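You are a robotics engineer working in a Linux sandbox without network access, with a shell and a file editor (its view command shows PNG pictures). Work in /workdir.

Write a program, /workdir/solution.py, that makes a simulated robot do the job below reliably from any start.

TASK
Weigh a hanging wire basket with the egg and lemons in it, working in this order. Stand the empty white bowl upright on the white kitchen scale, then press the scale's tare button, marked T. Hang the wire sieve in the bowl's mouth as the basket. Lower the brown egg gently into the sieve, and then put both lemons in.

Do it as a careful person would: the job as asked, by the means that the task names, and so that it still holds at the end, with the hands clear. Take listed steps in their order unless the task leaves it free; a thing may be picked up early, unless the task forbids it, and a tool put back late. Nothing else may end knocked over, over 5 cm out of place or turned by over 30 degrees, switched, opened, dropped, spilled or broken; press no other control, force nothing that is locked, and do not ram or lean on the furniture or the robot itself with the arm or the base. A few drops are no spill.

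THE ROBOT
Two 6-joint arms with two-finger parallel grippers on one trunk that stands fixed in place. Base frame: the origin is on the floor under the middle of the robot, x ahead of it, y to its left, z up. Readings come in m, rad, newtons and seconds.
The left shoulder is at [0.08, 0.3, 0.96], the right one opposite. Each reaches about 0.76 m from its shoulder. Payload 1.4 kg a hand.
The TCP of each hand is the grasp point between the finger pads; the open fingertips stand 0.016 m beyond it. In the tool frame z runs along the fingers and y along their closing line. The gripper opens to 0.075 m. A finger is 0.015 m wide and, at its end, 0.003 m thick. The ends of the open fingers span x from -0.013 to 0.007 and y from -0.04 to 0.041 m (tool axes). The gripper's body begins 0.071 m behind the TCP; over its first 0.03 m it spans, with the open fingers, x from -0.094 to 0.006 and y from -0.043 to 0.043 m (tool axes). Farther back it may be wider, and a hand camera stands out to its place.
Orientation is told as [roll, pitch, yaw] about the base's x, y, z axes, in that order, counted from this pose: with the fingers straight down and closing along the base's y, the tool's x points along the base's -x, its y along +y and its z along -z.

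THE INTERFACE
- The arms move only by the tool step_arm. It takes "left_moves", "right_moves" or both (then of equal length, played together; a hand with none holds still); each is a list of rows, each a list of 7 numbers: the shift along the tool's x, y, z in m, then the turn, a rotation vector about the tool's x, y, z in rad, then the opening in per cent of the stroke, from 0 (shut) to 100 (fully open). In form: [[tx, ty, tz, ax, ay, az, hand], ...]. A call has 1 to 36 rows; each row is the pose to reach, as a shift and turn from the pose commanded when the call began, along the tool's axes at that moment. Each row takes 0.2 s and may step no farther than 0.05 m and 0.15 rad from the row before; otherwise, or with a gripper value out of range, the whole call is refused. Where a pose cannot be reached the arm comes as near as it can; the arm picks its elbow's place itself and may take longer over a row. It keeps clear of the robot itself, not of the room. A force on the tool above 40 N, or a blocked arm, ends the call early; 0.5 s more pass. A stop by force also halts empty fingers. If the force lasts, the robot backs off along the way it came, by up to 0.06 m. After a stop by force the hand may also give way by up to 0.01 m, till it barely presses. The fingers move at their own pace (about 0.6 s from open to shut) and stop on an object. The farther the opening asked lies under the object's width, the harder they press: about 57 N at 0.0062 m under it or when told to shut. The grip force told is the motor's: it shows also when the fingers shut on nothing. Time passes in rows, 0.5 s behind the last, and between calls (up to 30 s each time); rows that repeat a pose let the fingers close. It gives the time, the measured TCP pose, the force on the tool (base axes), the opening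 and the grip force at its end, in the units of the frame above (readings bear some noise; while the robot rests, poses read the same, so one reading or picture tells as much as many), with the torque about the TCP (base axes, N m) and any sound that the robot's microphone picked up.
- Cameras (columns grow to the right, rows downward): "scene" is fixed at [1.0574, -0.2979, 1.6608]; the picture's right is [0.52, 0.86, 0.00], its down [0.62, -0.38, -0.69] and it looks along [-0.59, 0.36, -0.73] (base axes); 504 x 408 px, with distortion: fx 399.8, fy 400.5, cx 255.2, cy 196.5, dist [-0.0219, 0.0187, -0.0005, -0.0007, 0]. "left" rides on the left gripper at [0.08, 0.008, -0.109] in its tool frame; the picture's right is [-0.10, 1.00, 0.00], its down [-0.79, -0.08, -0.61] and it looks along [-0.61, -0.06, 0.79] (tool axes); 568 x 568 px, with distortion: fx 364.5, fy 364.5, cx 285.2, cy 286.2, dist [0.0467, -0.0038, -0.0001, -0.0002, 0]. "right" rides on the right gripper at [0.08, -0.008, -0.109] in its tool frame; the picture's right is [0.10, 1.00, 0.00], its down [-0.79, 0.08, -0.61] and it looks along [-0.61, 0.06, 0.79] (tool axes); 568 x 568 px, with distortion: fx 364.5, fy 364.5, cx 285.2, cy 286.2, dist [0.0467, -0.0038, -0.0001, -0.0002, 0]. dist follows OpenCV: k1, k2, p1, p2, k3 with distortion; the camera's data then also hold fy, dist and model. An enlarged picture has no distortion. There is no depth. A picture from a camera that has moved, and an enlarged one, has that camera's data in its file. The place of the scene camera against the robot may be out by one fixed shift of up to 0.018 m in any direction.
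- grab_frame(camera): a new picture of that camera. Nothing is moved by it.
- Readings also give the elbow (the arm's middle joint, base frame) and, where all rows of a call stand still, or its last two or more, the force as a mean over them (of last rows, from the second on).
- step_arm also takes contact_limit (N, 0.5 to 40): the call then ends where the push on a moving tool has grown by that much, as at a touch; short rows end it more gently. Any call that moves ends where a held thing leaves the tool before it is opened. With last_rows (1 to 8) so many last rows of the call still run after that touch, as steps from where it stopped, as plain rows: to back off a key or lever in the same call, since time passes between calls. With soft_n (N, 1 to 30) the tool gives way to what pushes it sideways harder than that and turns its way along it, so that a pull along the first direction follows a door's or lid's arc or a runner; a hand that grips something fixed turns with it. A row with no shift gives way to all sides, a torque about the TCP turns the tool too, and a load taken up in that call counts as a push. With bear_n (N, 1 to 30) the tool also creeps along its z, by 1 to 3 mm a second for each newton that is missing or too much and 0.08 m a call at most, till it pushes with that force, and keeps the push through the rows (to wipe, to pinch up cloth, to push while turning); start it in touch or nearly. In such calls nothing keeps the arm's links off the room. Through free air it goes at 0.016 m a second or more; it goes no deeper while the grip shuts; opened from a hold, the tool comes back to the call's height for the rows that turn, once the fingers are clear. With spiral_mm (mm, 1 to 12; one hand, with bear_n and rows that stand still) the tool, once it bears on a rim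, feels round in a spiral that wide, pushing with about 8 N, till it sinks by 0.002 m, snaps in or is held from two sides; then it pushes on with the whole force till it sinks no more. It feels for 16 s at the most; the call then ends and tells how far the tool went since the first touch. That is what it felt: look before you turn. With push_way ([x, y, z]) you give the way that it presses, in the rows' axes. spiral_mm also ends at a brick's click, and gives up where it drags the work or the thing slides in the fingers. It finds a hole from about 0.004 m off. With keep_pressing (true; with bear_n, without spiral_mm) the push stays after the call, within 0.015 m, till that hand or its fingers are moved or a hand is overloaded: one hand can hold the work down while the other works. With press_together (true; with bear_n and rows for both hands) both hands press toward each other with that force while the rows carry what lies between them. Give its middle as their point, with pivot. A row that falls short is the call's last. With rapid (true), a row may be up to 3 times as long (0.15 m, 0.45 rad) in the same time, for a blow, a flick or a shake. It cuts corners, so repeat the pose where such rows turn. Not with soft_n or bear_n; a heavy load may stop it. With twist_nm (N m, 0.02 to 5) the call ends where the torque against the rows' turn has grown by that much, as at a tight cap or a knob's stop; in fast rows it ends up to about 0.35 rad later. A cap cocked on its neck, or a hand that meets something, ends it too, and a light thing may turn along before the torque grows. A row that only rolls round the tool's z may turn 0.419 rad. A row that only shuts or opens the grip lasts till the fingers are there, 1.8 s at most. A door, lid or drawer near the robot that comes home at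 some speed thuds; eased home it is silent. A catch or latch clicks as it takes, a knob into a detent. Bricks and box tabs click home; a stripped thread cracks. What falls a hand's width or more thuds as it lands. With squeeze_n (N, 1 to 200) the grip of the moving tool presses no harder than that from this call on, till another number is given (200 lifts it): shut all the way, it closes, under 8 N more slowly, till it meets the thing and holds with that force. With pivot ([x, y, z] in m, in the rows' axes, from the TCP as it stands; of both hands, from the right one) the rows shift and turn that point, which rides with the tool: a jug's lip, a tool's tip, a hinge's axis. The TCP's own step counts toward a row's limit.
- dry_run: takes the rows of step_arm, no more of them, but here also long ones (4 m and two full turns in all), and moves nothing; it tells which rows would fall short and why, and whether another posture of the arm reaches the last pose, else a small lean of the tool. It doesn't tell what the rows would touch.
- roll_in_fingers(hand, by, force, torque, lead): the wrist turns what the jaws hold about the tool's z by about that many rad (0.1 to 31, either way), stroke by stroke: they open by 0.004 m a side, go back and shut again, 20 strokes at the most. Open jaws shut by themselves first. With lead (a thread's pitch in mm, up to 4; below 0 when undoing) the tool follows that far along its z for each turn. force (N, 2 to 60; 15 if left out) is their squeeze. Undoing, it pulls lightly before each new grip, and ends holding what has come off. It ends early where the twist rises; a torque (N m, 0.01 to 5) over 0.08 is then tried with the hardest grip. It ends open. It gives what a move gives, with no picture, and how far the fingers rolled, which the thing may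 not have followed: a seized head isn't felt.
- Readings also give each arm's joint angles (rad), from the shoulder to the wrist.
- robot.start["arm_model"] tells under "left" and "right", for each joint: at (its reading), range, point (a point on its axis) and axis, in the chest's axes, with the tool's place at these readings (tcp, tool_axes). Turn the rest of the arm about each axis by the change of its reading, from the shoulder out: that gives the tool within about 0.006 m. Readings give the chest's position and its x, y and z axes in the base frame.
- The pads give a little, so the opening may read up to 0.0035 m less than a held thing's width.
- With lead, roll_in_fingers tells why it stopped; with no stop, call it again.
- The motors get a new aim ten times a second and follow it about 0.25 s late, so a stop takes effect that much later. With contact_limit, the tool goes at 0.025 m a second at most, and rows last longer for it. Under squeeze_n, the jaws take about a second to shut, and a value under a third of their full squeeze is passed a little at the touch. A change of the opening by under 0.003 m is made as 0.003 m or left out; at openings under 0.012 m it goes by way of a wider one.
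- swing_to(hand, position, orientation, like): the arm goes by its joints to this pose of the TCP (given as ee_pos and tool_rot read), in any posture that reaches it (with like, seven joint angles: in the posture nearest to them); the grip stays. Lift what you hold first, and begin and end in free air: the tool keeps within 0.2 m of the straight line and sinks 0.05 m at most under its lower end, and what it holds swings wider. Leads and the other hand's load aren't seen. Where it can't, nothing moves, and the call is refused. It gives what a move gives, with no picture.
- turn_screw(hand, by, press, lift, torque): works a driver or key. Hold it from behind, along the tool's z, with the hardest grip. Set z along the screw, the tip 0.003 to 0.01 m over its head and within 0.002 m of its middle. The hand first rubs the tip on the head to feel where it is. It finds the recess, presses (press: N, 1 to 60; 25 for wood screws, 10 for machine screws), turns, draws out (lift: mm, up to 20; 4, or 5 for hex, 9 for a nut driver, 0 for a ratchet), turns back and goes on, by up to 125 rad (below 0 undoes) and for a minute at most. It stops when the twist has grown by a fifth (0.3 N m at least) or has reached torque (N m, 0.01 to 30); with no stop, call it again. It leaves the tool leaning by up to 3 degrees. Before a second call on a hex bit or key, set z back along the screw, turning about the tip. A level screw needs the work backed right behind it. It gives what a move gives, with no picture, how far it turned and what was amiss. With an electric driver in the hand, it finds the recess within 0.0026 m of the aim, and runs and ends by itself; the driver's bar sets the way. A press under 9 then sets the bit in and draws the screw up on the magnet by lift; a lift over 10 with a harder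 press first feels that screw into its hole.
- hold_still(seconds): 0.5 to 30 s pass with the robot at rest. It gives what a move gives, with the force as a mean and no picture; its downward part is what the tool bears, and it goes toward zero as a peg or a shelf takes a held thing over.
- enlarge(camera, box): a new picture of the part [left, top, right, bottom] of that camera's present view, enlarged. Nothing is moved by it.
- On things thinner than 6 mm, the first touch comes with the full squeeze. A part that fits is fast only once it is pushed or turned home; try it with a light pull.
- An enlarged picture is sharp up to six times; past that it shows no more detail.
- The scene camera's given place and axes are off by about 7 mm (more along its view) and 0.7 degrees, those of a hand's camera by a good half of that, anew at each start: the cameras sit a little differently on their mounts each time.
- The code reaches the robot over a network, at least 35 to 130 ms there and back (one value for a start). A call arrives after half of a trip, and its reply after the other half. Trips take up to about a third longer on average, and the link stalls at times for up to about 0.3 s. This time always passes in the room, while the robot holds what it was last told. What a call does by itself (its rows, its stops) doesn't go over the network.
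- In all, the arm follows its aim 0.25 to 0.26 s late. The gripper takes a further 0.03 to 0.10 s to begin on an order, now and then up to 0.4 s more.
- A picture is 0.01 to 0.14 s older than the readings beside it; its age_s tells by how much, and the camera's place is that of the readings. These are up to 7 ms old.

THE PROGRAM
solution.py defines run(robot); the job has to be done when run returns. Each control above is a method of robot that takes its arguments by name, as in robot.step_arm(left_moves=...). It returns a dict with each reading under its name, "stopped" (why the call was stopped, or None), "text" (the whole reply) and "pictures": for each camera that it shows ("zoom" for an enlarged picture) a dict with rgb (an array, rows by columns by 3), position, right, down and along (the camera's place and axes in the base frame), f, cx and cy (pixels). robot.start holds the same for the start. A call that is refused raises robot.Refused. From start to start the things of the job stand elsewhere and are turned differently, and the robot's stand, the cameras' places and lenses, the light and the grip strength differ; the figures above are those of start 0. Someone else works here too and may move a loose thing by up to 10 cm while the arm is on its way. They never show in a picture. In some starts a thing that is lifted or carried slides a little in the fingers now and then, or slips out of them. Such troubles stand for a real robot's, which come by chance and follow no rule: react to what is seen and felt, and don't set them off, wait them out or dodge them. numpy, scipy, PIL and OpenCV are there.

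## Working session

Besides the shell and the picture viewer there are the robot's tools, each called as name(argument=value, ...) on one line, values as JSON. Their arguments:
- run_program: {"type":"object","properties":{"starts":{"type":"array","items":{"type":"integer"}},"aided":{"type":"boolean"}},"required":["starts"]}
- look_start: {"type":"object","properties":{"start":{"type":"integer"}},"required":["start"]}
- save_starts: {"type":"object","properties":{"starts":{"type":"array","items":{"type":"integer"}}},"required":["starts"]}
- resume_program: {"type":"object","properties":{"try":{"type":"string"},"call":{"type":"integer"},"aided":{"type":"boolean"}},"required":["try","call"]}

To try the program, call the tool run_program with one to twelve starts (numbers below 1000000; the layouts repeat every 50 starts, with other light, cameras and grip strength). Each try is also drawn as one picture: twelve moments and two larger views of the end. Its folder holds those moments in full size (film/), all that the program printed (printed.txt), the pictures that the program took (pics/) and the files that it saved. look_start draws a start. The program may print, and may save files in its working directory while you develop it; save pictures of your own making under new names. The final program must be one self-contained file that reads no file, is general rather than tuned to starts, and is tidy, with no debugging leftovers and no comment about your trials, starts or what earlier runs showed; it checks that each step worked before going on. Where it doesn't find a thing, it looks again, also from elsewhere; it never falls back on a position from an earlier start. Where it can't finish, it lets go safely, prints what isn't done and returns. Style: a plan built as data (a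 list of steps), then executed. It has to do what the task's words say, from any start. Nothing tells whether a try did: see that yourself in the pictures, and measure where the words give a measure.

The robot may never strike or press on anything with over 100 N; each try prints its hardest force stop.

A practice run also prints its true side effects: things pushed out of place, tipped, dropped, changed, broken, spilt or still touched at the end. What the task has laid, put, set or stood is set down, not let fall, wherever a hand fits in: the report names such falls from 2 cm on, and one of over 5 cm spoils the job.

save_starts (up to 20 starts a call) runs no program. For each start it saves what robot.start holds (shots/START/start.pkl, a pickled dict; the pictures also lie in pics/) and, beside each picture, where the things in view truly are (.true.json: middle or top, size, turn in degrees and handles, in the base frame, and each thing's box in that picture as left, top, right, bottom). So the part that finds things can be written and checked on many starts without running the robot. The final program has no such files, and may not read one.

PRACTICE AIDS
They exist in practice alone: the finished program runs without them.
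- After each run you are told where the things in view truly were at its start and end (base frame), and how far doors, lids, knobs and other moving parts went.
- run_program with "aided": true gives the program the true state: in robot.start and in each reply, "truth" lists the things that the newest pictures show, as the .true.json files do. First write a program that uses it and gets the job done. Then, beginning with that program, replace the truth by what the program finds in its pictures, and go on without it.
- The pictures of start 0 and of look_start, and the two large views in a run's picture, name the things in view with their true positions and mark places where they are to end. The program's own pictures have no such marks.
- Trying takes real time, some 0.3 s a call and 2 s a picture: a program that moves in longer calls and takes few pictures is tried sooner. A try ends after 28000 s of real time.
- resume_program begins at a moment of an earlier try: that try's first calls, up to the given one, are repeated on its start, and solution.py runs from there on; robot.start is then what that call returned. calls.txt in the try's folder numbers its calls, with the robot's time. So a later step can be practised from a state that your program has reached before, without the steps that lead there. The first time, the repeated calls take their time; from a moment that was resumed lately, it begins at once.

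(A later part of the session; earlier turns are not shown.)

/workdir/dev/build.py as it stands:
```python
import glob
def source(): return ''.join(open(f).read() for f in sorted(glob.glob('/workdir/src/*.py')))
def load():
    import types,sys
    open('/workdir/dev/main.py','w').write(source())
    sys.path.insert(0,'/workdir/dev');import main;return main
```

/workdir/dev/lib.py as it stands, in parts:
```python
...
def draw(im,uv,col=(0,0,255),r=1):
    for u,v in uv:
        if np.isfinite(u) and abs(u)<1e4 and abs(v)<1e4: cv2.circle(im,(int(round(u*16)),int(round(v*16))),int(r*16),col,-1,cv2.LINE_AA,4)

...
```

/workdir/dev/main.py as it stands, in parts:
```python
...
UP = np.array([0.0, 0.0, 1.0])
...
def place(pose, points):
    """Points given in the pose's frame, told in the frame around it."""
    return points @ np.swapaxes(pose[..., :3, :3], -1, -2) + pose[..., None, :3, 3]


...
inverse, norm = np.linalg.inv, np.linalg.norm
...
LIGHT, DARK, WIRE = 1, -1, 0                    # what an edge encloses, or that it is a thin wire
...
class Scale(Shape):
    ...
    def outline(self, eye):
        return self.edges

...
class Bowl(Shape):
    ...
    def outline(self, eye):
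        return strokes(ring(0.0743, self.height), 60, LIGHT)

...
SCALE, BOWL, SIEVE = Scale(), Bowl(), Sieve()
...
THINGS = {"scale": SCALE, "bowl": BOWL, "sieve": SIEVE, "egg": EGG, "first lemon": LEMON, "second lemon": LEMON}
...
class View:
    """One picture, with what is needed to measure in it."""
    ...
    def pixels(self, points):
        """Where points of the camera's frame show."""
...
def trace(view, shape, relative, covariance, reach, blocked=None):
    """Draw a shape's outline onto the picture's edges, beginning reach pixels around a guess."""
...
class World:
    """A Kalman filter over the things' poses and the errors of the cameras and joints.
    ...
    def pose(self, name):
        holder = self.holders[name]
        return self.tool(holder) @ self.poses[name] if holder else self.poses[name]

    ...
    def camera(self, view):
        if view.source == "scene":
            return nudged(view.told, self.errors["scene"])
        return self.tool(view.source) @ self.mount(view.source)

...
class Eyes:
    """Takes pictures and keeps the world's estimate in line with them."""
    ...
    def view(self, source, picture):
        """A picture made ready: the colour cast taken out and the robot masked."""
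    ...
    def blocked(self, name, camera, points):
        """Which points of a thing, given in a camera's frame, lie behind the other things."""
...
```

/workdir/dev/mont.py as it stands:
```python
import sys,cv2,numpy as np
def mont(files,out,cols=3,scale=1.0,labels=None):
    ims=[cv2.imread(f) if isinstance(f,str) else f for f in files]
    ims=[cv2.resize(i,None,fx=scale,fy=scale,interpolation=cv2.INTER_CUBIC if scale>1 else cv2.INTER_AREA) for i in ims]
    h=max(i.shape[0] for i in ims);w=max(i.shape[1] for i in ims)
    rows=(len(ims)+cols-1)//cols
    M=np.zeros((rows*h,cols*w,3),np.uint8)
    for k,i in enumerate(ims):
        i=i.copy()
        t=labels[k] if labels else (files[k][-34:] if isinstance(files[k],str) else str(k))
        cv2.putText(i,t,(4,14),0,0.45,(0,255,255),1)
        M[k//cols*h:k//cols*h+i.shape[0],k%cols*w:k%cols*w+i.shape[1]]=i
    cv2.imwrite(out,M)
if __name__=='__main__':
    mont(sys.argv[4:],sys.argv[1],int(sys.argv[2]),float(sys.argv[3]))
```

```bash
cd /workdir; cat $(ls -d runs/*_start0 | tail -1)/log.txt | cut -c1-230
```

```text
[  0   0.0] ##### find the things
[  1   2.0]   slide left by [  0.    0.  131.4] 0deg -> off [ 0.8  0.2 -2.2] 0.3 F [-2.2 -0.8 -1.1] w 75.0 g 0.0
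[  2   4.0]   slide right by [  0.    0.  131.8] 0deg -> off [-1.6 -0.2 -2.7] 0.3 F [-2.4  0.3 -3. ] w 75.0 g 0.0
[  3   6.7]   travel left to [ 284.8  381.8 1093.4] tilt 37 off [-0.7 -1.   2.1] 0.2 F [ 3.2 -0.9  4.8] w 75.0 g 0.1
[  4   9.4]   travel right to [ 284.8 -381.8 1093.4] tilt 37 off [0.6 1.4 2.4] 0.3 F [1.9 0.8 2.4] w 75.0 g 0.0
[  5   9.4]    !! None [('taken', '')]
[  6   9.4]    !! None [('3.42 times; it has an f, cx and cy of its own', '')]
[  7   9.4]    !! None [('3.42 times; it has an f, cx and cy of its own', '')]
[  8   9.4]    !! None [('3.33 times; it has an f, cx and cy of its own', '')]
[  9   9.4]    !! None [('3.58 times; it has an f, cx and cy of its own', '')]
[ 10   9.4]    !! None [('3.33 times; it has an f, cx and cy of its own', '')]
[ 11   9.4]    !! None [('3.25 times; it has an f, cx and cy of its own', '')]
[ 11   9.4] find scale [s6:1.00/0.77 s7:1.00/0.62 s8:1.00/0.50 s9:1.00/0.35 s10:1.00/0.34 s11:1.00/0.40] at [565.5  24.3 900. ] yaw -0 tilt 0.0 err [ 5.5 14.3 -0. ]
[ 12   9.4]    !! None [('taken', '')]
[ 13   9.4]    !! None [('5.51 times; it has an f, cx and cy of its own', '')]
[ 13   9.4] find bowl [s13:1.00/1.00] at [584.3 223.7 900. ] yaw -0 tilt 0.1 err [ 4.3 13.7  0. ]
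[ 14   9.4]    !! None [('taken', '')]
[ 15   9.4]    !! None [('2.29 times; it has an f, cx and cy of its own', '')]
[ 15   9.4] find sieve [s15:1.00/0.92] at [ 672.5 -174.4  900.4] yaw -0 tilt 6.1 err [ 4.7 15.1  2.1]
[ 16   9.4]    !! None [('taken', '')]
[ 17   9.4]    !! None [('5.83 times; it has an f, cx and cy of its own', '')]
[ 18   9.4]    !! None [('5.80 times; it has an f, cx and cy of its own', '')]
[ 19   9.4]    !! None [('5.81 times; it has an f, cx and cy of its own', '')]
[ 20   9.4]    !! None [('5.86 times; it has an f, cx and cy of its own', '')]
[ 21   9.4]    !! None [('5.82 times; it has an f, cx and cy of its own', '')]
[ 22   9.4]    !! None [('5.78 times; it has an f, cx and cy of its own', '')]
[ 22   9.4] find egg [s17:1.00/0.75 s18:1.00/0.19 s19:1.00/0.19 s20:1.00/0.16 s21:1.00/0.00 s22:1.00/0.31] at [ 426.1 -123.8  921. ] yaw 59 tilt 0.0 err [ 6.1 16.2  1. ]
[ 23   9.4]    !! None [('taken', '')]
[ 24   9.4]    !! None [('5.83 times; it has an f, cx and cy of its own', '')]
[ 24   9.4] find first lemon [s24:0.78/0.92] at [510.9 355.8 928.5] yaw 168 tilt 0.6 err [ 4.9 13.8 -0.5]
[ 25   9.4]    !! None [('taken', '')]
[ 26   9.4]    !! None [('5.92 times; it has an f, cx and cy of its own', '')]
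[ 26   9.4] find second lemon [s26:1.00/0.97] at [455.6 183.4 928.5] yaw 102 tilt 0.4 err [ 6.6 13.4  0.5]
[ 27  21.7]   travel left to [ 468.1   83.4 1067.4] tilt 31 off [-0.2  2.8  1.9] 0.9 F [-8.6  3.9 -6.7] w 75.0 g 0.1
[ 28  21.7]    !! None [('2.99 times; it has an f, cx and cy of its own', '')]
[ 29  21.7]    !! None [('taken', '')]
[ 29  21.7] look scale True [s28:1.00/0.78/0.6 l29:1.00/0.82/1.0] at [562.2  13.5 899.9] yaw 0 tilt 0.1 err [ 2.2  3.5 -0.1]
[ 30  21.7]    !! None [('taken', '')]
[ 31  25.3]   travel left to [ 460.2   50.5 1082.3] tilt 29 off [-0.7 -1.1 -3.3] 1.0 F [-7.4  4.2 -6.5] w 75.0 g 0.1
[ 32  25.3]    !! None [('2.99 times; it has an f, cx and cy of its own', '')]
[ 33  25.3]    !! None [('taken', '')]
[ 33  25.3] look scale True [s32:1.00/0.78/0.8 l33:0.93/0.99/1.5] at [560.8  11.3 899.4] yaw 0 tilt 0.2 err [ 0.8  1.3 -0.6]
[ 34  25.3]    !! None [('taken', '')]
[ 35  31.1]   travel left to [ 476.1   85.5 1085.2] tilt 29 off [-0.2 -0.4 -5.1] 1.2 F [-0.2  0.5 -2.2] w 75.0 g 0.0
[ 36  31.1]    !! None [('2.99 times; it has an f, cx and cy of its own', '')]
[ 37  31.1]    !! None [('taken', '')]
[ 37  31.1] look scale True [s36:1.00/0.79/0.7 l37:0.97/0.96/0.9] at [561.1  12.7 899.3] yaw 0 tilt 0.2 err [ 1.1  2.7 -0.7]
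[ 38  31.1]    !! None [('taken', '')]
[ 39  36.1]   travel left to [ 284.8  381.8 1093.4] tilt 37 off [1.4 0.6 0.7] 1.1 F [ 1.3 -1.2  3.7] w 75.0 g 0.0
[ 40  39.6]   travel right to [ 460.2  -53.8 1067.3] tilt 32 off [ 1.2 -3.7  3.7] 0.7 F [-2.3 -1.9 -0.7] w 75.0 g 0.1
[ 41  39.6]    !! None [('2.99 times; it has an f, cx and cy of its own', '')]
[ 42  39.6]    !! None [('taken', '')]
[ 42  39.6] look scale True [s41:1.00/0.79/0.7 r42:0.96/0.89/1.0] at [560.3  10.1 899.4] yaw 1 tilt 0.2 err [ 0.3  0.1 -0.6]
[ 43  39.6]    !! None [('taken', '')]
[ 44  43.2]   travel right to [ 472.7  -68.6 1083.7] tilt 30 off [ 3.   1.  -7.7] 1.0 F [6.  4.1 4.6] w 75.0 g 0.0
[ 45  43.2]    !! None [('2.99 times; it has an f, cx and cy of its own', '')]
[ 46  43.2]    !! None [('taken', '')]
[ 46  43.2] look scale True [s45:1.00/0.79/0.7 r46:0.95/0.91/0.9] at [560.1   9.4 899.4] yaw 1 tilt 0.2 err [ 0.1 -0.6 -0.6]
[ 47  43.2]    !! None [('taken', '')]
[ 48  49.0]   travel right to [ 450.2  -32.4 1083.9] tilt 30 off [-2.6  1.9 -1.6] 1.1 F [-1.9 -0.5 -2.4] w 75.0 g 0.1
[ 49  49.0]    !! None [('2.99 times; it has an f, cx and cy of its own', '')]
[ 50  49.0]    !! None [('taken', '')]
[ 50  49.0] look scale True [s49:1.00/0.79/0.7 r50:0.94/0.99/1.4] at [559.7   8.8 899.4] yaw 1 tilt 0.2 err [-0.3 -1.2 -0.6]
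[ 51  49.0]    !! None [('taken', '')]
[ 52  52.9]   travel right to [ 284.8 -381.8 1093.4] tilt 37 off [-3.4  0.6  0.3] 1.1 F [ 1.5 -1.   4.9] w 75.0 g 0.1
[ 52  52.9] ##### stand the bowl on the scale
[ 53  52.9]    !! None [('4.75 times; it has an f, cx and cy of its own', '')]
[ 53  52.9] look bowl True [s53:1.00/0.98/0.8] at [577.3 207.3 900.7] yaw 0 tilt 0.1 err [-2.7 -2.7  0.7]
[ 53  52.9] plan grasp bowl left 0.6 tilt 33
[ 53  52.9] plan grasp bowl right 15.0 tilt 64
[ 54  58.2]   fingers left 44 F [-1.  -0.4 -0.1] w 43.9 g 0.0 moved [ 0.3 -0.8 -0.4]
[ 55  62.0]   travel left to [ 485.8  213.4 1013. ] tilt 33 off [-2.2  4.8  0.9] 0.8 F [-3.5  0.8 -0.2] w 43.9 g 0.0
[ 56  62.0]    !! None [('4.75 times; it has an f, cx and cy of its own', '')]
[ 57  62.0]    !! None [('taken', '')]
[ 58  62.0]    !! None [('taken', '')]
[ 59  62.0]    !! None [('5.40 times; it has an f, cx and cy of its own', '')]
[ 59  62.0] look bowl True [s56:1.00/0.08/0.9 l57:0.92/0.20/1.7 s59:1.00/0.98/27.2 l57:0.88/0.77/0.6] at [580.  177.8 900.5] yaw 0 tilt 0.1 err [-3.  -2.2  0.5]
[ 59  62.0] plan grasp bowl left 0.6 tilt 34
[ 60  65.2]   travel left to [ 488.5  184.6 1012.8] tilt 34 off [-0.1 -1.1  1.6] 0.5 F [-1.6  0.4  0.7] w 43.9 g 0.1
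[ 61  65.2]    !! None [('4.69 times; it has an f, cx and cy of its own', '')]
[ 62  65.2]    !! None [('taken', '')]
[ 62  65.2] look bowl True [s61:1.00/1.00/0.6 l62:0.75/0.91/0.6] at [580.  177.8 900.5] yaw 0 tilt 0.1 err [-3.  -2.2  0.5]
[ 62  65.2] plan grasp bowl left 0.6 tilt 34
[ 63  67.8]   slide left by [ 0.3  2.5 -1.5] 1deg -> off [-0.2 -1.3  0.5] 0.4 F [-4.2  0.  -1.4] w 43.9 g 0.1
[ 64  69.3]   slide left by [ 12.9 -13.3 -29.7] 0deg -> off [3.2 1.5 5.3] 1.1 F [2.7 0.4 2.2] w 43.9 g 0.0
[ 65  69.3]    !! None [('4.69 times; it has an f, cx and cy of its own', '')]
[ 66  69.3]    !! None [('taken', '')]
[ 66  69.3] look bowl True [s65:0.90/0.98/0.6 l66:0.67/0.90/0.6] at [580.  177.8 900.5] yaw 0 tilt 0.1 err [-3.  -2.2  0.5]
[ 67  71.0]   slide left by [  4.8 -11.3 -24.6] 1deg -> off [-0.8  0.7 -1.1] 0.2 F [-0.7  0.1  1.3] w 43.9 g 0.0
[ 68  71.9]   slide left by [ 5.1 -5.7 -8.9] 0deg -> off [-1.5  0.6 -3.2] 0.7 F [-4.1  1.6 -0.7] w 43.9 g 0.1
[ 69  72.7]   slide left by [ 1.5 -0.6  3.2] 1deg -> off [ 0.   0.4 -2.2] 0.3 F [-2.9  2.  -0.6] w 43.9 g 0.0
[ 70  73.5]   slide left by [-0.  -0.4  2.2] 0deg -> off [ 0.3 -0.9 -1.9] 0.2 F [-1.2  0.9  0.8] w 43.9 g 0.1
[ 71  74.3]   slide left by [-0.3  0.9  1.9] 0deg -> off [ 0.5  0.1 -1.7] 0.1 F [-2.6  1.8 -2.1] w 43.9 g 0.1
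[ 72  74.3]    !! None [('4.69 times; it has an f, cx and cy of its own', '')]
[ 73  74.3]    !! None [('taken', '')]
[ 73  74.3] look bowl True [s72:0.75/0.93/0.5 l73:0.45/0.70/0.9] at [580.1 177.8 900.5] yaw -0 tilt 0.1 err [-2.9 -2.2  0.5]
[ 74  77.0]   fingers left 0 F [ 2.5 -0.1  0.1] w 10.9 g 51.0 moved [-1.2  1.1 -0.2]
[ 75  78.5]   slide left by [ 0.  0. 30.] 0deg -> off [-11.9   2.7 -11.7] 3.3 F [ 1.7 -0.8 -1.9] w 10.9 g 51.2
[ 76  78.5]    !! None [('4.69 times; it has an f, cx and cy of its own', '')]
[ 77  78.5]    !! None [('taken', '')]
[ 77  78.5] look bowl True [s76:0.80/0.90/0.6 l77:0.35/0.81/0.6 l77:0.42/0.76/1.1] at [566.8 178.  915.4] yaw -0 tilt 3.3 err [-4.2 -1.   0.4] held [29.  56.7 58.9] [ -88.4 -117.7   10.6]
[ 77  78.5] plan delivery bowl 0.0 tilt 34 rel [17.9  0.3 18. ]
[ 78  86.0]   travel left to [507.9   4.  989. ] tilt 34 off [-1.3  1.8  1.6] 1.0 F [ 2.5 -0.7 -1.2] w 10.9 g 50.6
[ 79  86.0]    !! None [('2.99 times; it has an f, cx and cy of its own', '')]
[ 80  86.0]    !! None [('taken', '')]
[ 80  86.0] look scale True [s79:0.58/0.95/0.7 l80:0.54/0.83/1.8] at [559.4   8.6 899.3] yaw 0 tilt 0.2 err [-0.6 -1.4 -0.7]
[ 81  86.0]    !! None [('4.30 times; it has an f, cx and cy of its own', '')]
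[ 82  86.0]    !! None [('taken', '')]
[ 82  86.0] look bowl True [s81:0.82/1.00/1.0 l82:0.37/0.91/0.5 l82:0.42/0.88/1.5] at [576.8  13.8 937.7] yaw -11 tilt 1.0 err [-2.2 -0.2  1.7] held [29.1 56.7 59. ] [ -87.8 -117.9   10.5]
[ 82  86.0] plan delivery bowl 0.0 tilt 34 rel [18.   0.1 18. ]
[ 83  88.7]   slide left by [-0.2  1.8 -0.8] 5deg -> off [-1.5 -2.1 -8.7] 0.8 F [-7.7  3.2 -7. ] w 10.9 g 51.0
[ 84  89.6]   slide left by [1.5 2.1 8.7] 1deg -> off [-0.4  0.5 -2.7] 0.5 F [-4.7  1.4 -6.1] w 10.9 g 51.0
[ 85  90.6]   slide left by [  0.4  -0.5 -12.3] 1deg -> off [ 1.5 -0.9 -0.8] 0.3 F [ 8.1 -5.6 -0.8] w 10.9 g 50.8
[ 86  91.4]   slide left by [-1.5  0.9 -4.2] 0deg -> off [ 1.  -0.6  3.2] 0.3 F [ 8.9 -4.9  0.8] w 10.9 g 50.9
[ 87  92.2]   slide left by [-1.   0.6 -3.2] 0deg -> off [ 0.6 -0.4  2.8] 0.7 F [ 8.5 -5.3  1.3] w 10.9 g 51.2
[ 88  93.0]   slide left by [-0.6  0.4 -2.8] 1deg -> off [ 0.7 -0.1  2.7] 0.8 F [ 7.6 -4.2  1.2] w 10.9 g 51.3
[ 89  93.7]   slide left by [-0.7  0.1 -2.7] 1deg -> off [-1.2  1.2  2.5] 0.1 F [-5.5  3.3 -5. ] w 10.9 g 50.9
[ 90  93.7]    !! None [('4.34 times; it has an f, cx and cy of its own', '')]
[ 91  93.7]    !! None [('taken', '')]
[ 91  93.7] look bowl True [s90:0.82/1.00/1.3 l91:0.38/0.74/0.8] at [576.3  10.  920.2] yaw -16 tilt 0.2 err [-0.7  1.   2.2] held [29.1 56.9 58.9] [ -87.8 -117.9   10.5]
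[ 92  96.2]   fingers left 30 F [ 6.2 -3.4  1.4] w 30.0 g 0.1 moved [11.  -5.8 11.8]
[ 93  98.2]   slide left by [-16.1  32.   48.1] 0deg -> off [ 1.3 -0.1 -3.3] 0.6 F [ 7.9 -3.6  2. ] w 30.0 g 0.0
[ 94  98.2]    !! None [('4.23 times; it has an f, cx and cy of its own', '')]
[ 95  98.2]    !! None [('taken', '')]
[ 96  98.2]    !! None [('taken', '')]
[ 97  98.2]    !! None [('4.84 times; it has an f, cx and cy of its own', '')]
[ 98  98.2]    !! None [('4.69 times; it has an f, cx and cy of its own', '')]
[ 99  98.2]    !! None [('4.89 times; it has an f, cx and cy of its own', '')]
[100  98.2]    !! None [('4.63 times; it has an f, cx and cy of its own', '')]
[101  98.2]    !! None [('5.36 times; it has an f, cx and cy of its own', '')]
[102  98.2]    !! None [('5.02 times; it has an f, cx and cy of its own', '')]
[102  98.2] look bowl True [s94:1.00/0.45/0.9 l95:0.67/0.30/1.3 s97:1.00/0.72/3.5 s98:1.00/0.25/1.2 s99:1.00/0.20/2.2 s100:1.00/0.15/0.8 s101:0.68/0.20/1.4 s102:1.00/0.23/2.5 l95:0.72/0.28/0.8] at [594.   -2.1 936.4] yaw -16 tilt 
[103 103.7]   travel left to [ 284.8  381.8 1093.4] tilt 37 off [2.1 1.4 3.9] 1.8 F [ 2.4 -0.2  4.5] w 30.0 g 0.0
[104 103.7]    !! None [('4.23 times; it has an f, cx and cy of its own', '')]
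[105 103.7]    !! None [('taken', '')]
[106 103.7]    !! None [('4.89 times; it has an f, cx and cy of its own', '')]
[107 103.7]    !! None [('4.66 times; it has an f, cx and cy of its own', '')]
[108 103.7]    !! None [('4.92 times; it has an f, cx and cy of its own', '')]
[109 103.7]    !! None [('4.75 times; it has an f, cx and cy of its own', '')]
[110 103.7]    !! None [('5.04 times; it has an f, cx and cy of its own', '')]
[111 103.7]    !! None [('4.97 times; it has an f, cx and cy of its own', '')]
[111 103.7] look bowl True [s104:1.00/0.52/1.0 s106:1.00/0.77/4.0 s107:1.00/0.13/38.8 s108:1.00/0.20/110.5 s109:1.00/0.15/37.9 s110:1.00/0.12/61.3 s111:1.00/0.22/101.2] at [594.1  -1.2 936.3] yaw -16 tilt 3.1 err [ 13.1 -10.2  18.
[111 103.7] ##### press the tare button
[112 103.7]    !! None [('2.99 times; it has an f, cx and cy of its own', '')]
[112 103.7] look scale True [s112:0.64/0.97/0.9] at [560.5   8.2 899.3] yaw 0 tilt 0.2 err [ 0.5 -1.8 -0.7]
[113 108.7]   travel right to [ 447.5  -61.2 1000.9] tilt 25 off [-1.3 -1.6  2.6] 0.3 F [-4.9 -3.5 -2.7] w 75.0 g 0.1
[114 108.7]    !! None [('2.99 times; it has an f, cx and cy of its own', '')]
[115 108.7]    !! None [('taken', '')]
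[115 108.7] look scale True [s114:0.64/0.97/0.8 r115:0.67/0.55/1.4] at [560.5   8.2 899.3] yaw 0 tilt 0.2 err [ 0.5 -1.8 -0.7]
[116 114.7]   fingers right 0 F [-3.7 -2.7 -2.1] w 0.0 g 11.5 moved [ 1.5  1.5 -1.4]
[117 116.6]   slide right by [ 25.7  13.  -45.5] 0deg -> off [-1.8 -0.1  2.6] 0.1 F [-2.7 -1.7 -0.9] w 0.0 g 10.7
[118 117.4]   slide right by [ 1.8  0.1 -2.6] 0deg -> off [-0.1  0.2  1.4] 0.3 F [-7.6 -2.9 -1.7] w 0.0 g 10.7
[119 117.4]    !! None [('2.99 times; it has an f, cx and cy of its own', '')]
[120 117.4]    !! None [('taken', '')]
[120 117.4] look scale True [s119:0.57/0.96/0.8 r120:0.82/0.66/1.4] at [560.5   8.2 899.3] yaw 0 tilt 0.2 err [ 0.5 -1.8 -0.7]
[121 118.7]   slide right by [  0.1  -0.6 -15.6] 0deg -> off [ 1.3 -0.6 -0.5] 0.4 F [-5.5 -3.1 -1.2] w 0.0 g 11.0
[122 119.5]   slide right by [-1.3  0.6  0.5] 0deg -> off [ 0.9 -0.4 -0.5] 0.3 F [0.8 0.2 0.2] w 0.0 g 10.6
[123 120.2]   slide right by [-0.9  0.4  0.5] 0deg -> off [-0.7  0.  -1.7] 0.4 F [-10.1  -5.6  -4.4] w 0.0 g 11.3
[124 121.0]   slide right by [ 0.7 -0.   1.7] 0deg -> off [-0.   0.4 -0.6] 0.3 F [0.  0.  1.1] w 0.0 g 11.0
[125 121.8]   slide right by [ 0.  0. -3.] 0deg -> off [0.8 0.6 2.4] 0.2 F [3.1 2.2 2.6] w 0.0 g 11.6
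[126 121.8]    !! None [('taken', '')]
[127 122.7]   slide right by [ 0.  0. -3.] 0deg -> off [-0.4  0.1 -0.6] 0.1 F [4.2 2.5 2.5] w 0.0 g 10.3
[128 122.7]    !! None [('taken', '')]
[129 123.6]   slide right by [ 0.  0. -3.] 0deg -> off [ 0.2 -0.2  1.2] 0.2 F [6.3 4.  2.5] w 0.0 g 10.6
[130 123.6]    !! None [('taken', '')]
[131 124.4]    !! None [('heard', 'click')]
[131 124.4]   slide right by [ 0.  0. -3.] 0deg -> off [ 0.1 -0.   0.6] 0.1 F [3.8 2.4 5. ] w 0.0 g 10.8
[132 124.4]    !! None [('taken', '')]
[133 125.3]   slide right by [ 0.  0. -3.] 0deg -> off [0.  0.2 2.2] 0.1 F [5.5 3.2 7.2] w 0.0 g 11.5
[134 125.3]    !! None [('taken', '')]
[135 126.2]   slide right by [ 0.  0. -3.] 0deg -> off [ 0.  -0.1  2.4] 0.3 F [4.1 3.7 6.5] w 0.0 g 11.0
[136 126.2]    !! None [('taken', '')]
[137 127.0]   slide right by [ 0.  0. -3.] 0deg -> off [ 0.2 -0.5  2.3] 0.5 F [3.7 3.2 7.4] w 0.0 g 10.5
[138 127.0]    !! None [('taken', '')]
[139 128.3]   slide right by [-1.  -1.7 22.4] 1deg -> off [ -1.2  -0.5 -14. ] 1.2 F [-5.6 -2.9 -2.3] w 0.0 g 10.6
[140 130.5]   slide right by [-24.7 -12.6  57.7] 1deg -> off [  1.9  -0.5 -11.4] 1.6 F [ 0.2 -0.6 -1.5] w 0.0 g 10.6
[141 132.5]   fingers right 75 F [ 0.  -0.6 -1.4] w 75.0 g 0.1 moved [-1.1 -0.6  4. ]
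[142 132.5]    !! None [('2.99 times; it has an f, cx and cy of its own', '')]
[143 132.5]    !! None [('taken', '')]
[143 132.5] look scale True [s142:0.64/0.97/0.8 r143:0.60/0.83/0.8] at [560.6   8.3 899.3] yaw 0 tilt 0.2 err [ 0.6 -1.7 -0.7]
[143 132.5] ##### hang the sieve in the bowl
[144 132.5]    !! None [('2.00 times; it has an f, cx and cy of its own', '')]
[144 132.5] look sieve True [s144:1.00/0.89/1.2] at [ 668.6 -187.   901. ] yaw 0 tilt 5.8 err [0.9 1.9 2.9]
[144 132.5] plan grasp sieve left 5134.5 tilt 63
[144 132.5] plan grasp sieve right 0.4 tilt 50
[145 137.5]   fingers right 65 F [-0.5 -0.8 -1.6] w 65.0 g 0.0 moved [0.4 0.5 0.7]
[146 142.1]   travel right to [ 465.5 -189.8 1008.6] tilt 50 off [0.4 2.5 2.7] 0.9 F [5.8 2.1 2.2] w 65.0 g 0.0
[147 142.1]    !! None [('2.00 times; it has an f, cx and cy of its own', '')]
[148 142.1]    !! None [('taken', '')]
[148 142.1] look sieve True [s147:1.00/0.91/1.3 r148:0.81/0.86/1.5] at [ 668.7 -187.5  900.9] yaw 0 tilt 6.0 err [0.9 1.4 2.7]
[148 142.1] plan grasp sieve right 0.4 tilt 50
[149 144.8]   slide right by [-0.3 -5.5 -5.6] 1deg -> off [-0.5 -0.3  0.4] 0.4 F [3.3 1.1 2. ] w 65.0 g 0.1
[150 146.1]   slide right by [ 27.2   0.8 -23. ] 0deg -> off [-5.  -2.6 -1.2] 0.7 F [-4.6  0.3 -0.8] w 65.0 g 0.0
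[151 146.1]    !! None [('2.00 times; it has an f, cx and cy of its own', '')]
[152 146.1]    !! None [('taken', '')]
[152 146.1] look sieve True [s151:1.00/0.91/1.3 r152:0.70/0.94/1.9] at [ 669.5 -187.   900.8] yaw 0 tilt 6.1 err [1.6 1.9 2.4]
[153 147.8]   slide right by [ 22.5   3.  -15.2] 1deg -> off [ 0.9 -0.8  1.3] 0.2 F [-8.2 -0.9 -2.2] w 65.0 g 0.0
[154 148.8]   slide right by [ 8.2  1.  -9. ] 0deg -> off [-0.8  1.  -0.8] 0.1 F [-6.7 -1.6 -1. ] w 65.0 g 0.1
[155 148.8]    !! None [('2.00 times; it has an f, cx and cy of its own', '')]
[156 148.8]    !! None [('taken', '')]
[156 148.8] look sieve True [s155:0.93/0.95/1.2 r156:0.67/0.99/1.2] at [ 670.  -187.   900.8] yaw 0 tilt 6.2 err [2.  2.  2.2]
[157 151.7]   fingers right 0 F [-2.  -0.6  0.1] w 25.5 g 56.3 moved [2.5 0.5 1. ]
[158 153.0]   slide right by [ 0.  0. 30.] 0deg -> off [ -6.2  -2.3 -19.1] 3.1 F [-1.4 -1.2 -3.9] w 25.5 g 56.8
[159 153.0]    !! None [('2.00 times; it has an f, cx and cy of its own', '')]
[160 153.0]    !! None [('taken', '')]
[160 153.0] look sieve True [s159:0.62/0.90/0.6 r160:0.38/0.95/0.8 r160:0.36/0.94/1.5] at [ 661.1 -191.2  905.3] yaw 0 tilt 3.2 err [2.7 0.4 4.3] held [-47.6  -1.6 155.3] [   0.3 -135.9   -0.8]
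[160 153.0] plan delivery sieve 0.1 tilt 44 rel [ 0. -0. 27.]
[161 156.8]    !! stopped in row 8 (right hand): the held thing left the tool; the commanded pose is now the measured one [('stopped in row 8 (right hand)', 'the held thing left the tool; the commanded pose is now the measured one
[161 156.8] Traceback (most recent call last):
  File "solution.py", line 1463, in run
    try: _run(Spy(robot))
         ~~~~^^^^^^^^^^^^
  File "solution.py", line 1364, in run
    step.action(job, *step.things)
    ~~~~~~~~~~~^^^^^^^^^^^^^^^^^^^
  File "solution.py", line 1307, in put
    arm.travel(over)
    ~~~~~~~~~~^^^^^^
  File "solution.py", line 1408, in <lambda>
    f = getattr(cls, name); setattr(cls, name, lambda *a, **k: h(f, *a, **k))
                                                               ~^^^^^^^^^^^^
  File "solution.py", line 1418, in _
    f(s, goal); m = gap(s.tool, goal)
    ~^^^^^^^^^
  File "solution.py", line 1174, in travel
    self.follow(way, CARRYING if load else FREE)
    ~~~~~~~~~~~^^^^^^^^^^^^^^^^^^^^^^^^^^^^^^^^^
  File "solution.py", line 1152, in follow
    reply = self.play(steps, np.full(len(steps), self.opening), **options)
  File "solution.py", line 1137, in play
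    raise Setback(f"the {self.side} arm stopped: {reply['stopped']}")
<run_path>.Setback: the right arm stopped: stopped in row 8 (right hand): the held thing left the tool; the commanded pose is now the measured one
```

View /workdir/runs/009_start0/film.png

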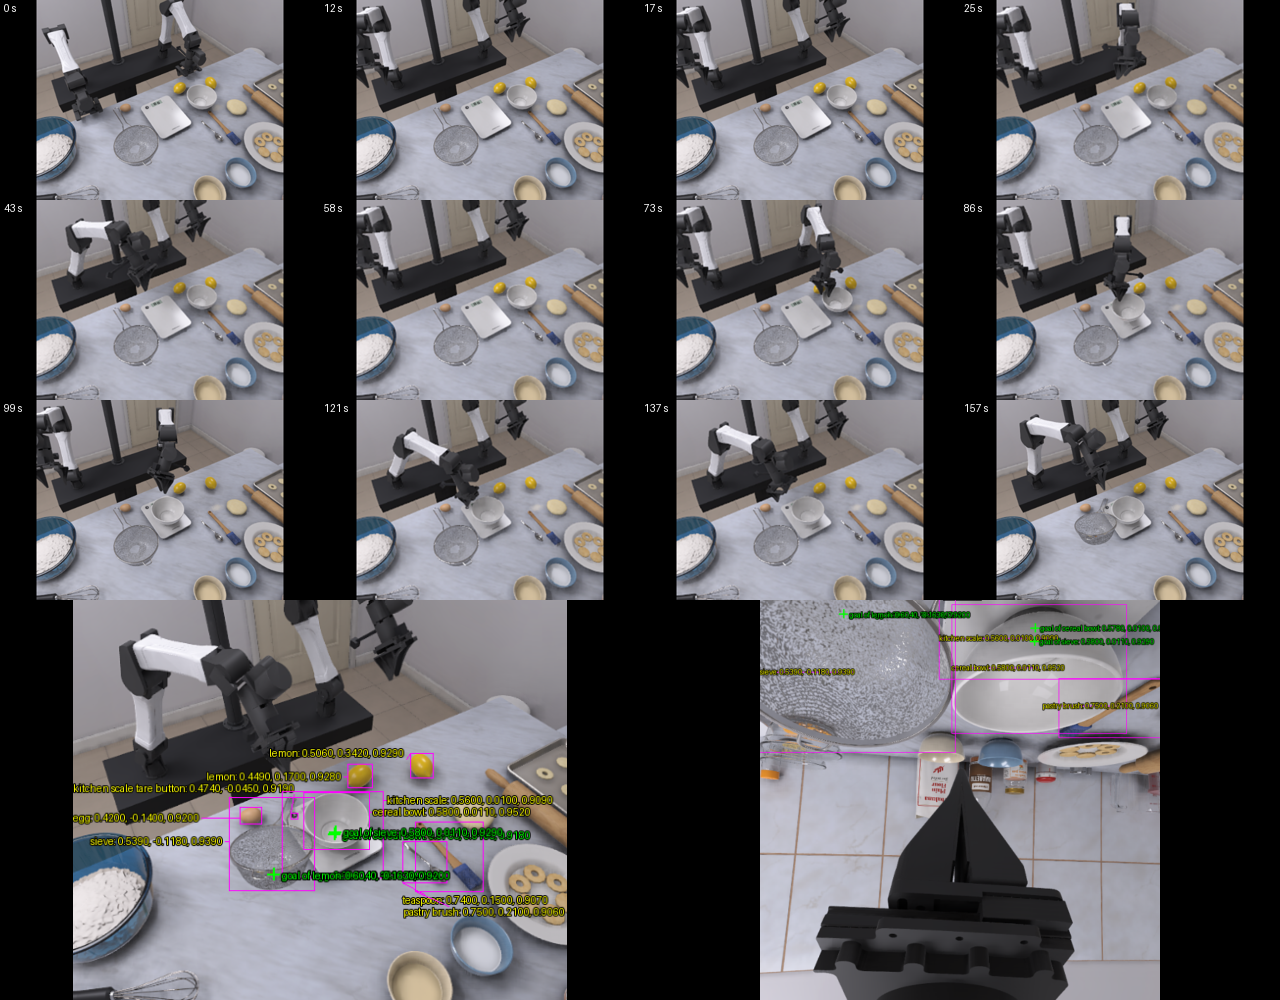

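```bash
cd /workdir/dev; cat > shots.py <<'E'
import build;M=build.load()
from main import *
import pickle,lib,glob,sys
from mont import mont
np.set_printoptions(suppress=True,linewidth=170,precision=1)
def load(run):
    p=sorted(glob.glob(f'/workdir/runs/{run}*/shots.pkl'))[-1];return pickle.load(open(p,'rb'))
def setup(sh):
    W=World.__new__(World);W.__dict__.update(pickle.loads(pickle.dumps(sh['world'])))
    E=Eyes.__new__(Eyes);E.world=W;E.whites=dict(sh['whites']);E.known_to_scene=set();E.robot=None
    E.overview=View('scene',dict(sh['picture'],f=1),np.ones(3))
    return W,E,E.view(sh['source'],sh['picture'])
def drawn(sh,mask=True):
    W,E,v=setup(sh);im=lib.bgr(v.picture['rgb'])
    if mask:
        cs,_=cv2.findContours(v.hidden,cv2.RETR_LIST,cv2.CHAIN_APPROX_NONE);cv2.drawContours(im,cs,-1,(255,128,0),1)
    seen={}
    for f in sh['fits']:seen[(f['name'],tuple((f['relative'][:3,3]*200).round()))]=f
    for f in seen.values():
        s=THINGS[f['name']];lib.draw(im,v.pixels(place(f['relative'],s.outline(inverse(f['relative'])[:3,3])[0][:,2])),(0,255,0) if f['match']>.6 else (0,0,255),1)
    return im,f"{sh['source'][0]}{sh['call']} "+' '.join(f"{f['name'][:3]} {f['shown']:.2f}/{f['match']:.2f}" for f in list(seen.values())[:3])
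if __name__=='__main__':
    S={s['call']:s for s in load(sys.argv[1])};cols=int(sys.argv[2]);sc=float(sys.argv[3])
    o=[drawn(S[int(c)]) for c in sys.argv[4:]]
    mont([a for a,b in o],'/workdir/view/a.png',cols,sc,[b for a,b in o])
E
cat > t_disp.py <<'E'
from shots import *
S={s['call']:s for s in load('009_start0')};ims=[];lab=[]
for c in [28,29,33,42,46,50,79,112,115,120,126,128,130,132,138,142,143,148]:
    W,E,v=setup(S[c]);g=np.dstack([*np.mgrid[0.016:-0.016:-0.0002,0.036:-0.036:-0.0002],np.zeros((160,360))])
    px=np.float32(v.pixels(place(inverse(W.camera(v))@W.pose('scale')@SCALE.display,g)))
    ims.append(cv2.remap(lib.bgr(v.picture['rgb']),px[...,0],px[...,1],cv2.INTER_CUBIC));lab.append(f"{v.source} {c}")
mont(ims,'/workdir/view/a.png',3,.8,lab)
E
python3 t_disp.py
```

```text
(no output)
```

View /workdir/view/a.png

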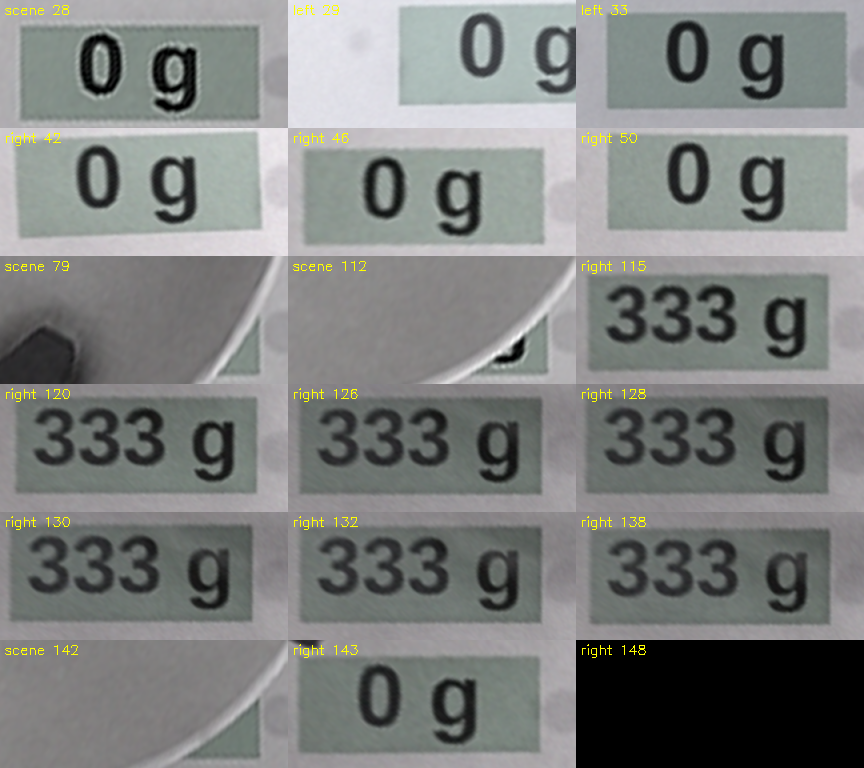

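```bash
cd /workdir/dev; python3 shots.py 009_start0 3 0.9 6 115 120 17 77 160
```

```text
(no output)
```

View /workdir/view/a.png

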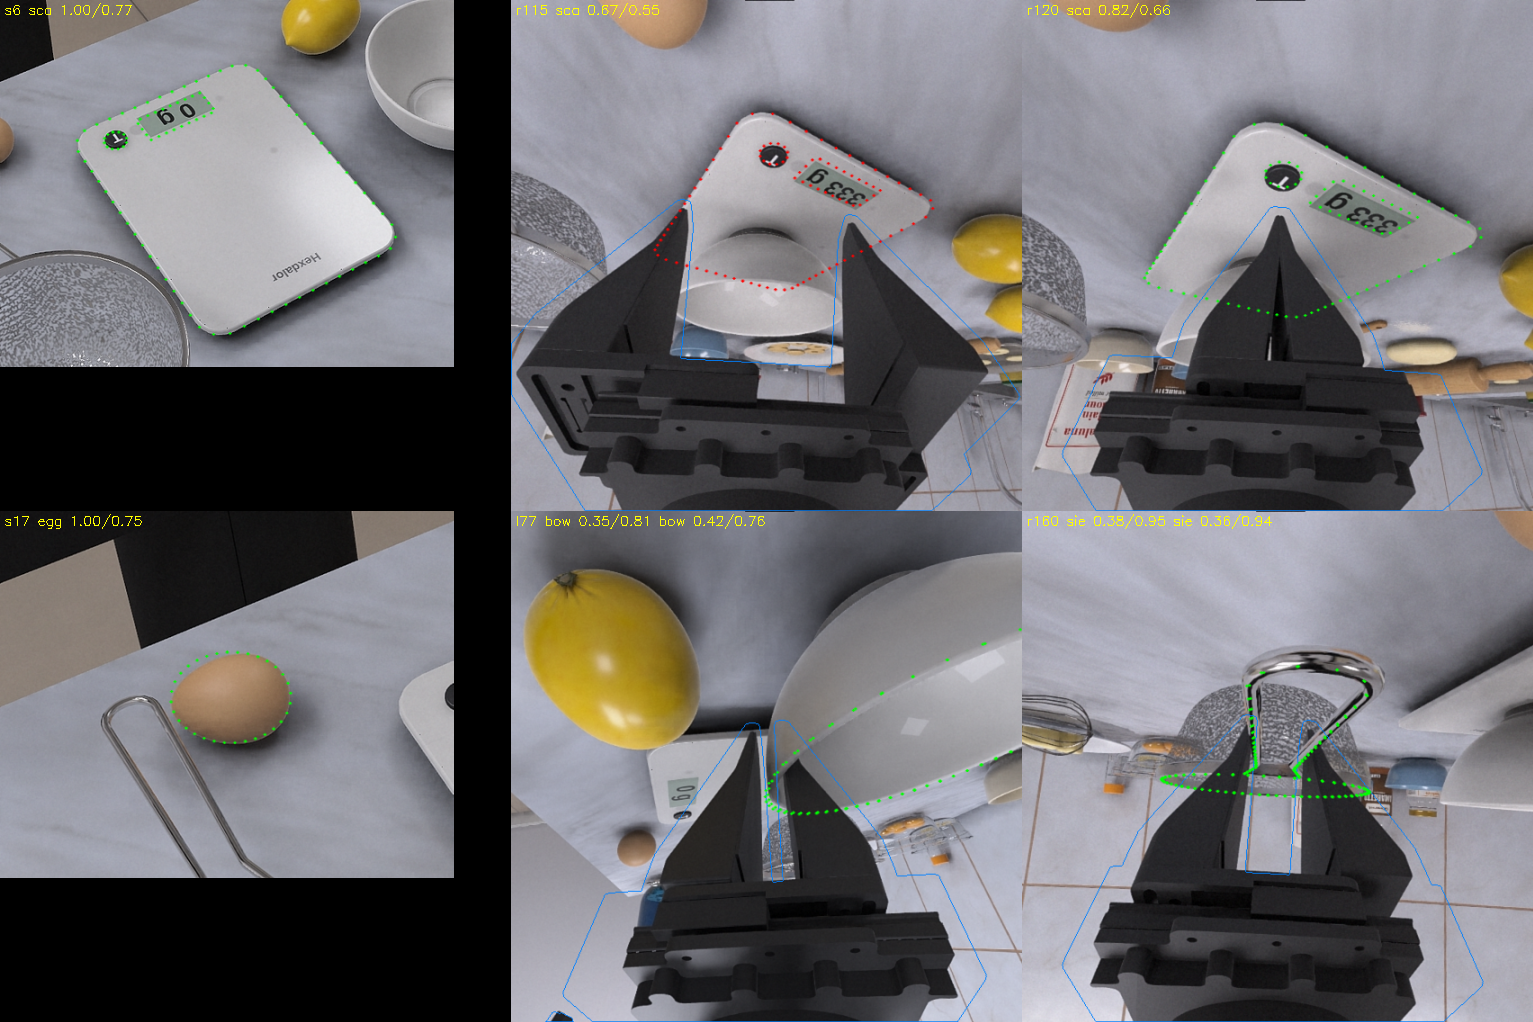

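```bash
cd /workdir/dev; cat > t_side.py <<'E'
from shots import *
S={s['call']:s for s in load('009_start0')};ims=[];lab=[]
class Marks(Shape):
    size=.14;slack=.0004
    def outline(self,eye):
        P,k=SCALE.edges;n=np.cross(P[:,-1]-P[:,0],UP);keep=(k==DARK)|((n*(eye-P[:,2])).sum(1)<0)
        return P[keep],k[keep]
for c in [6,33,46,115,120,143]:
    W,E,v=setup(S[c]);rel=inverse(W.camera(v))@(W.pose('scale') if 'scale' in W.poses else W.camera(v)@S[c]['fits'][0]['relative'])
    sg=trace(v,Marks(),rel,np.diag([.004]*3+[.02]*3)**2,10,lambda p:E.blocked('scale',W.camera(v),p));rel=sg.relative
    eye=inverse(rel)[:3,3]
    for face in (0,1):
        sx=np.sign(eye[face]);t,z=np.meshgrid(np.arange(-.06,.06,.0004),np.arange(.026,-.006,-.0002))
        P=np.dstack([t*0+sx*.11,t,z]) if face==0 else np.dstack([t,t*0+sx*.085,z])
        px=np.float32(v.pixels(place(rel,P)));im=cv2.remap(lib.bgr(v.picture['rgb']),px[...,0],px[...,1],cv2.INTER_CUBIC)
        for zz in (18,12,6,0):cv2.line(im,(0,(26-zz)*5),(25,(26-zz)*5),(0,0,255),1)
        ims.append(im);lab.append(f"{v.source[0]}{c} {sg.match:.2f} f{face} {eye*100}")
mont(ims,'/workdir/view/a.png',4,1,lab)
E
python3 t_side.py
```

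```text
(no output)
```

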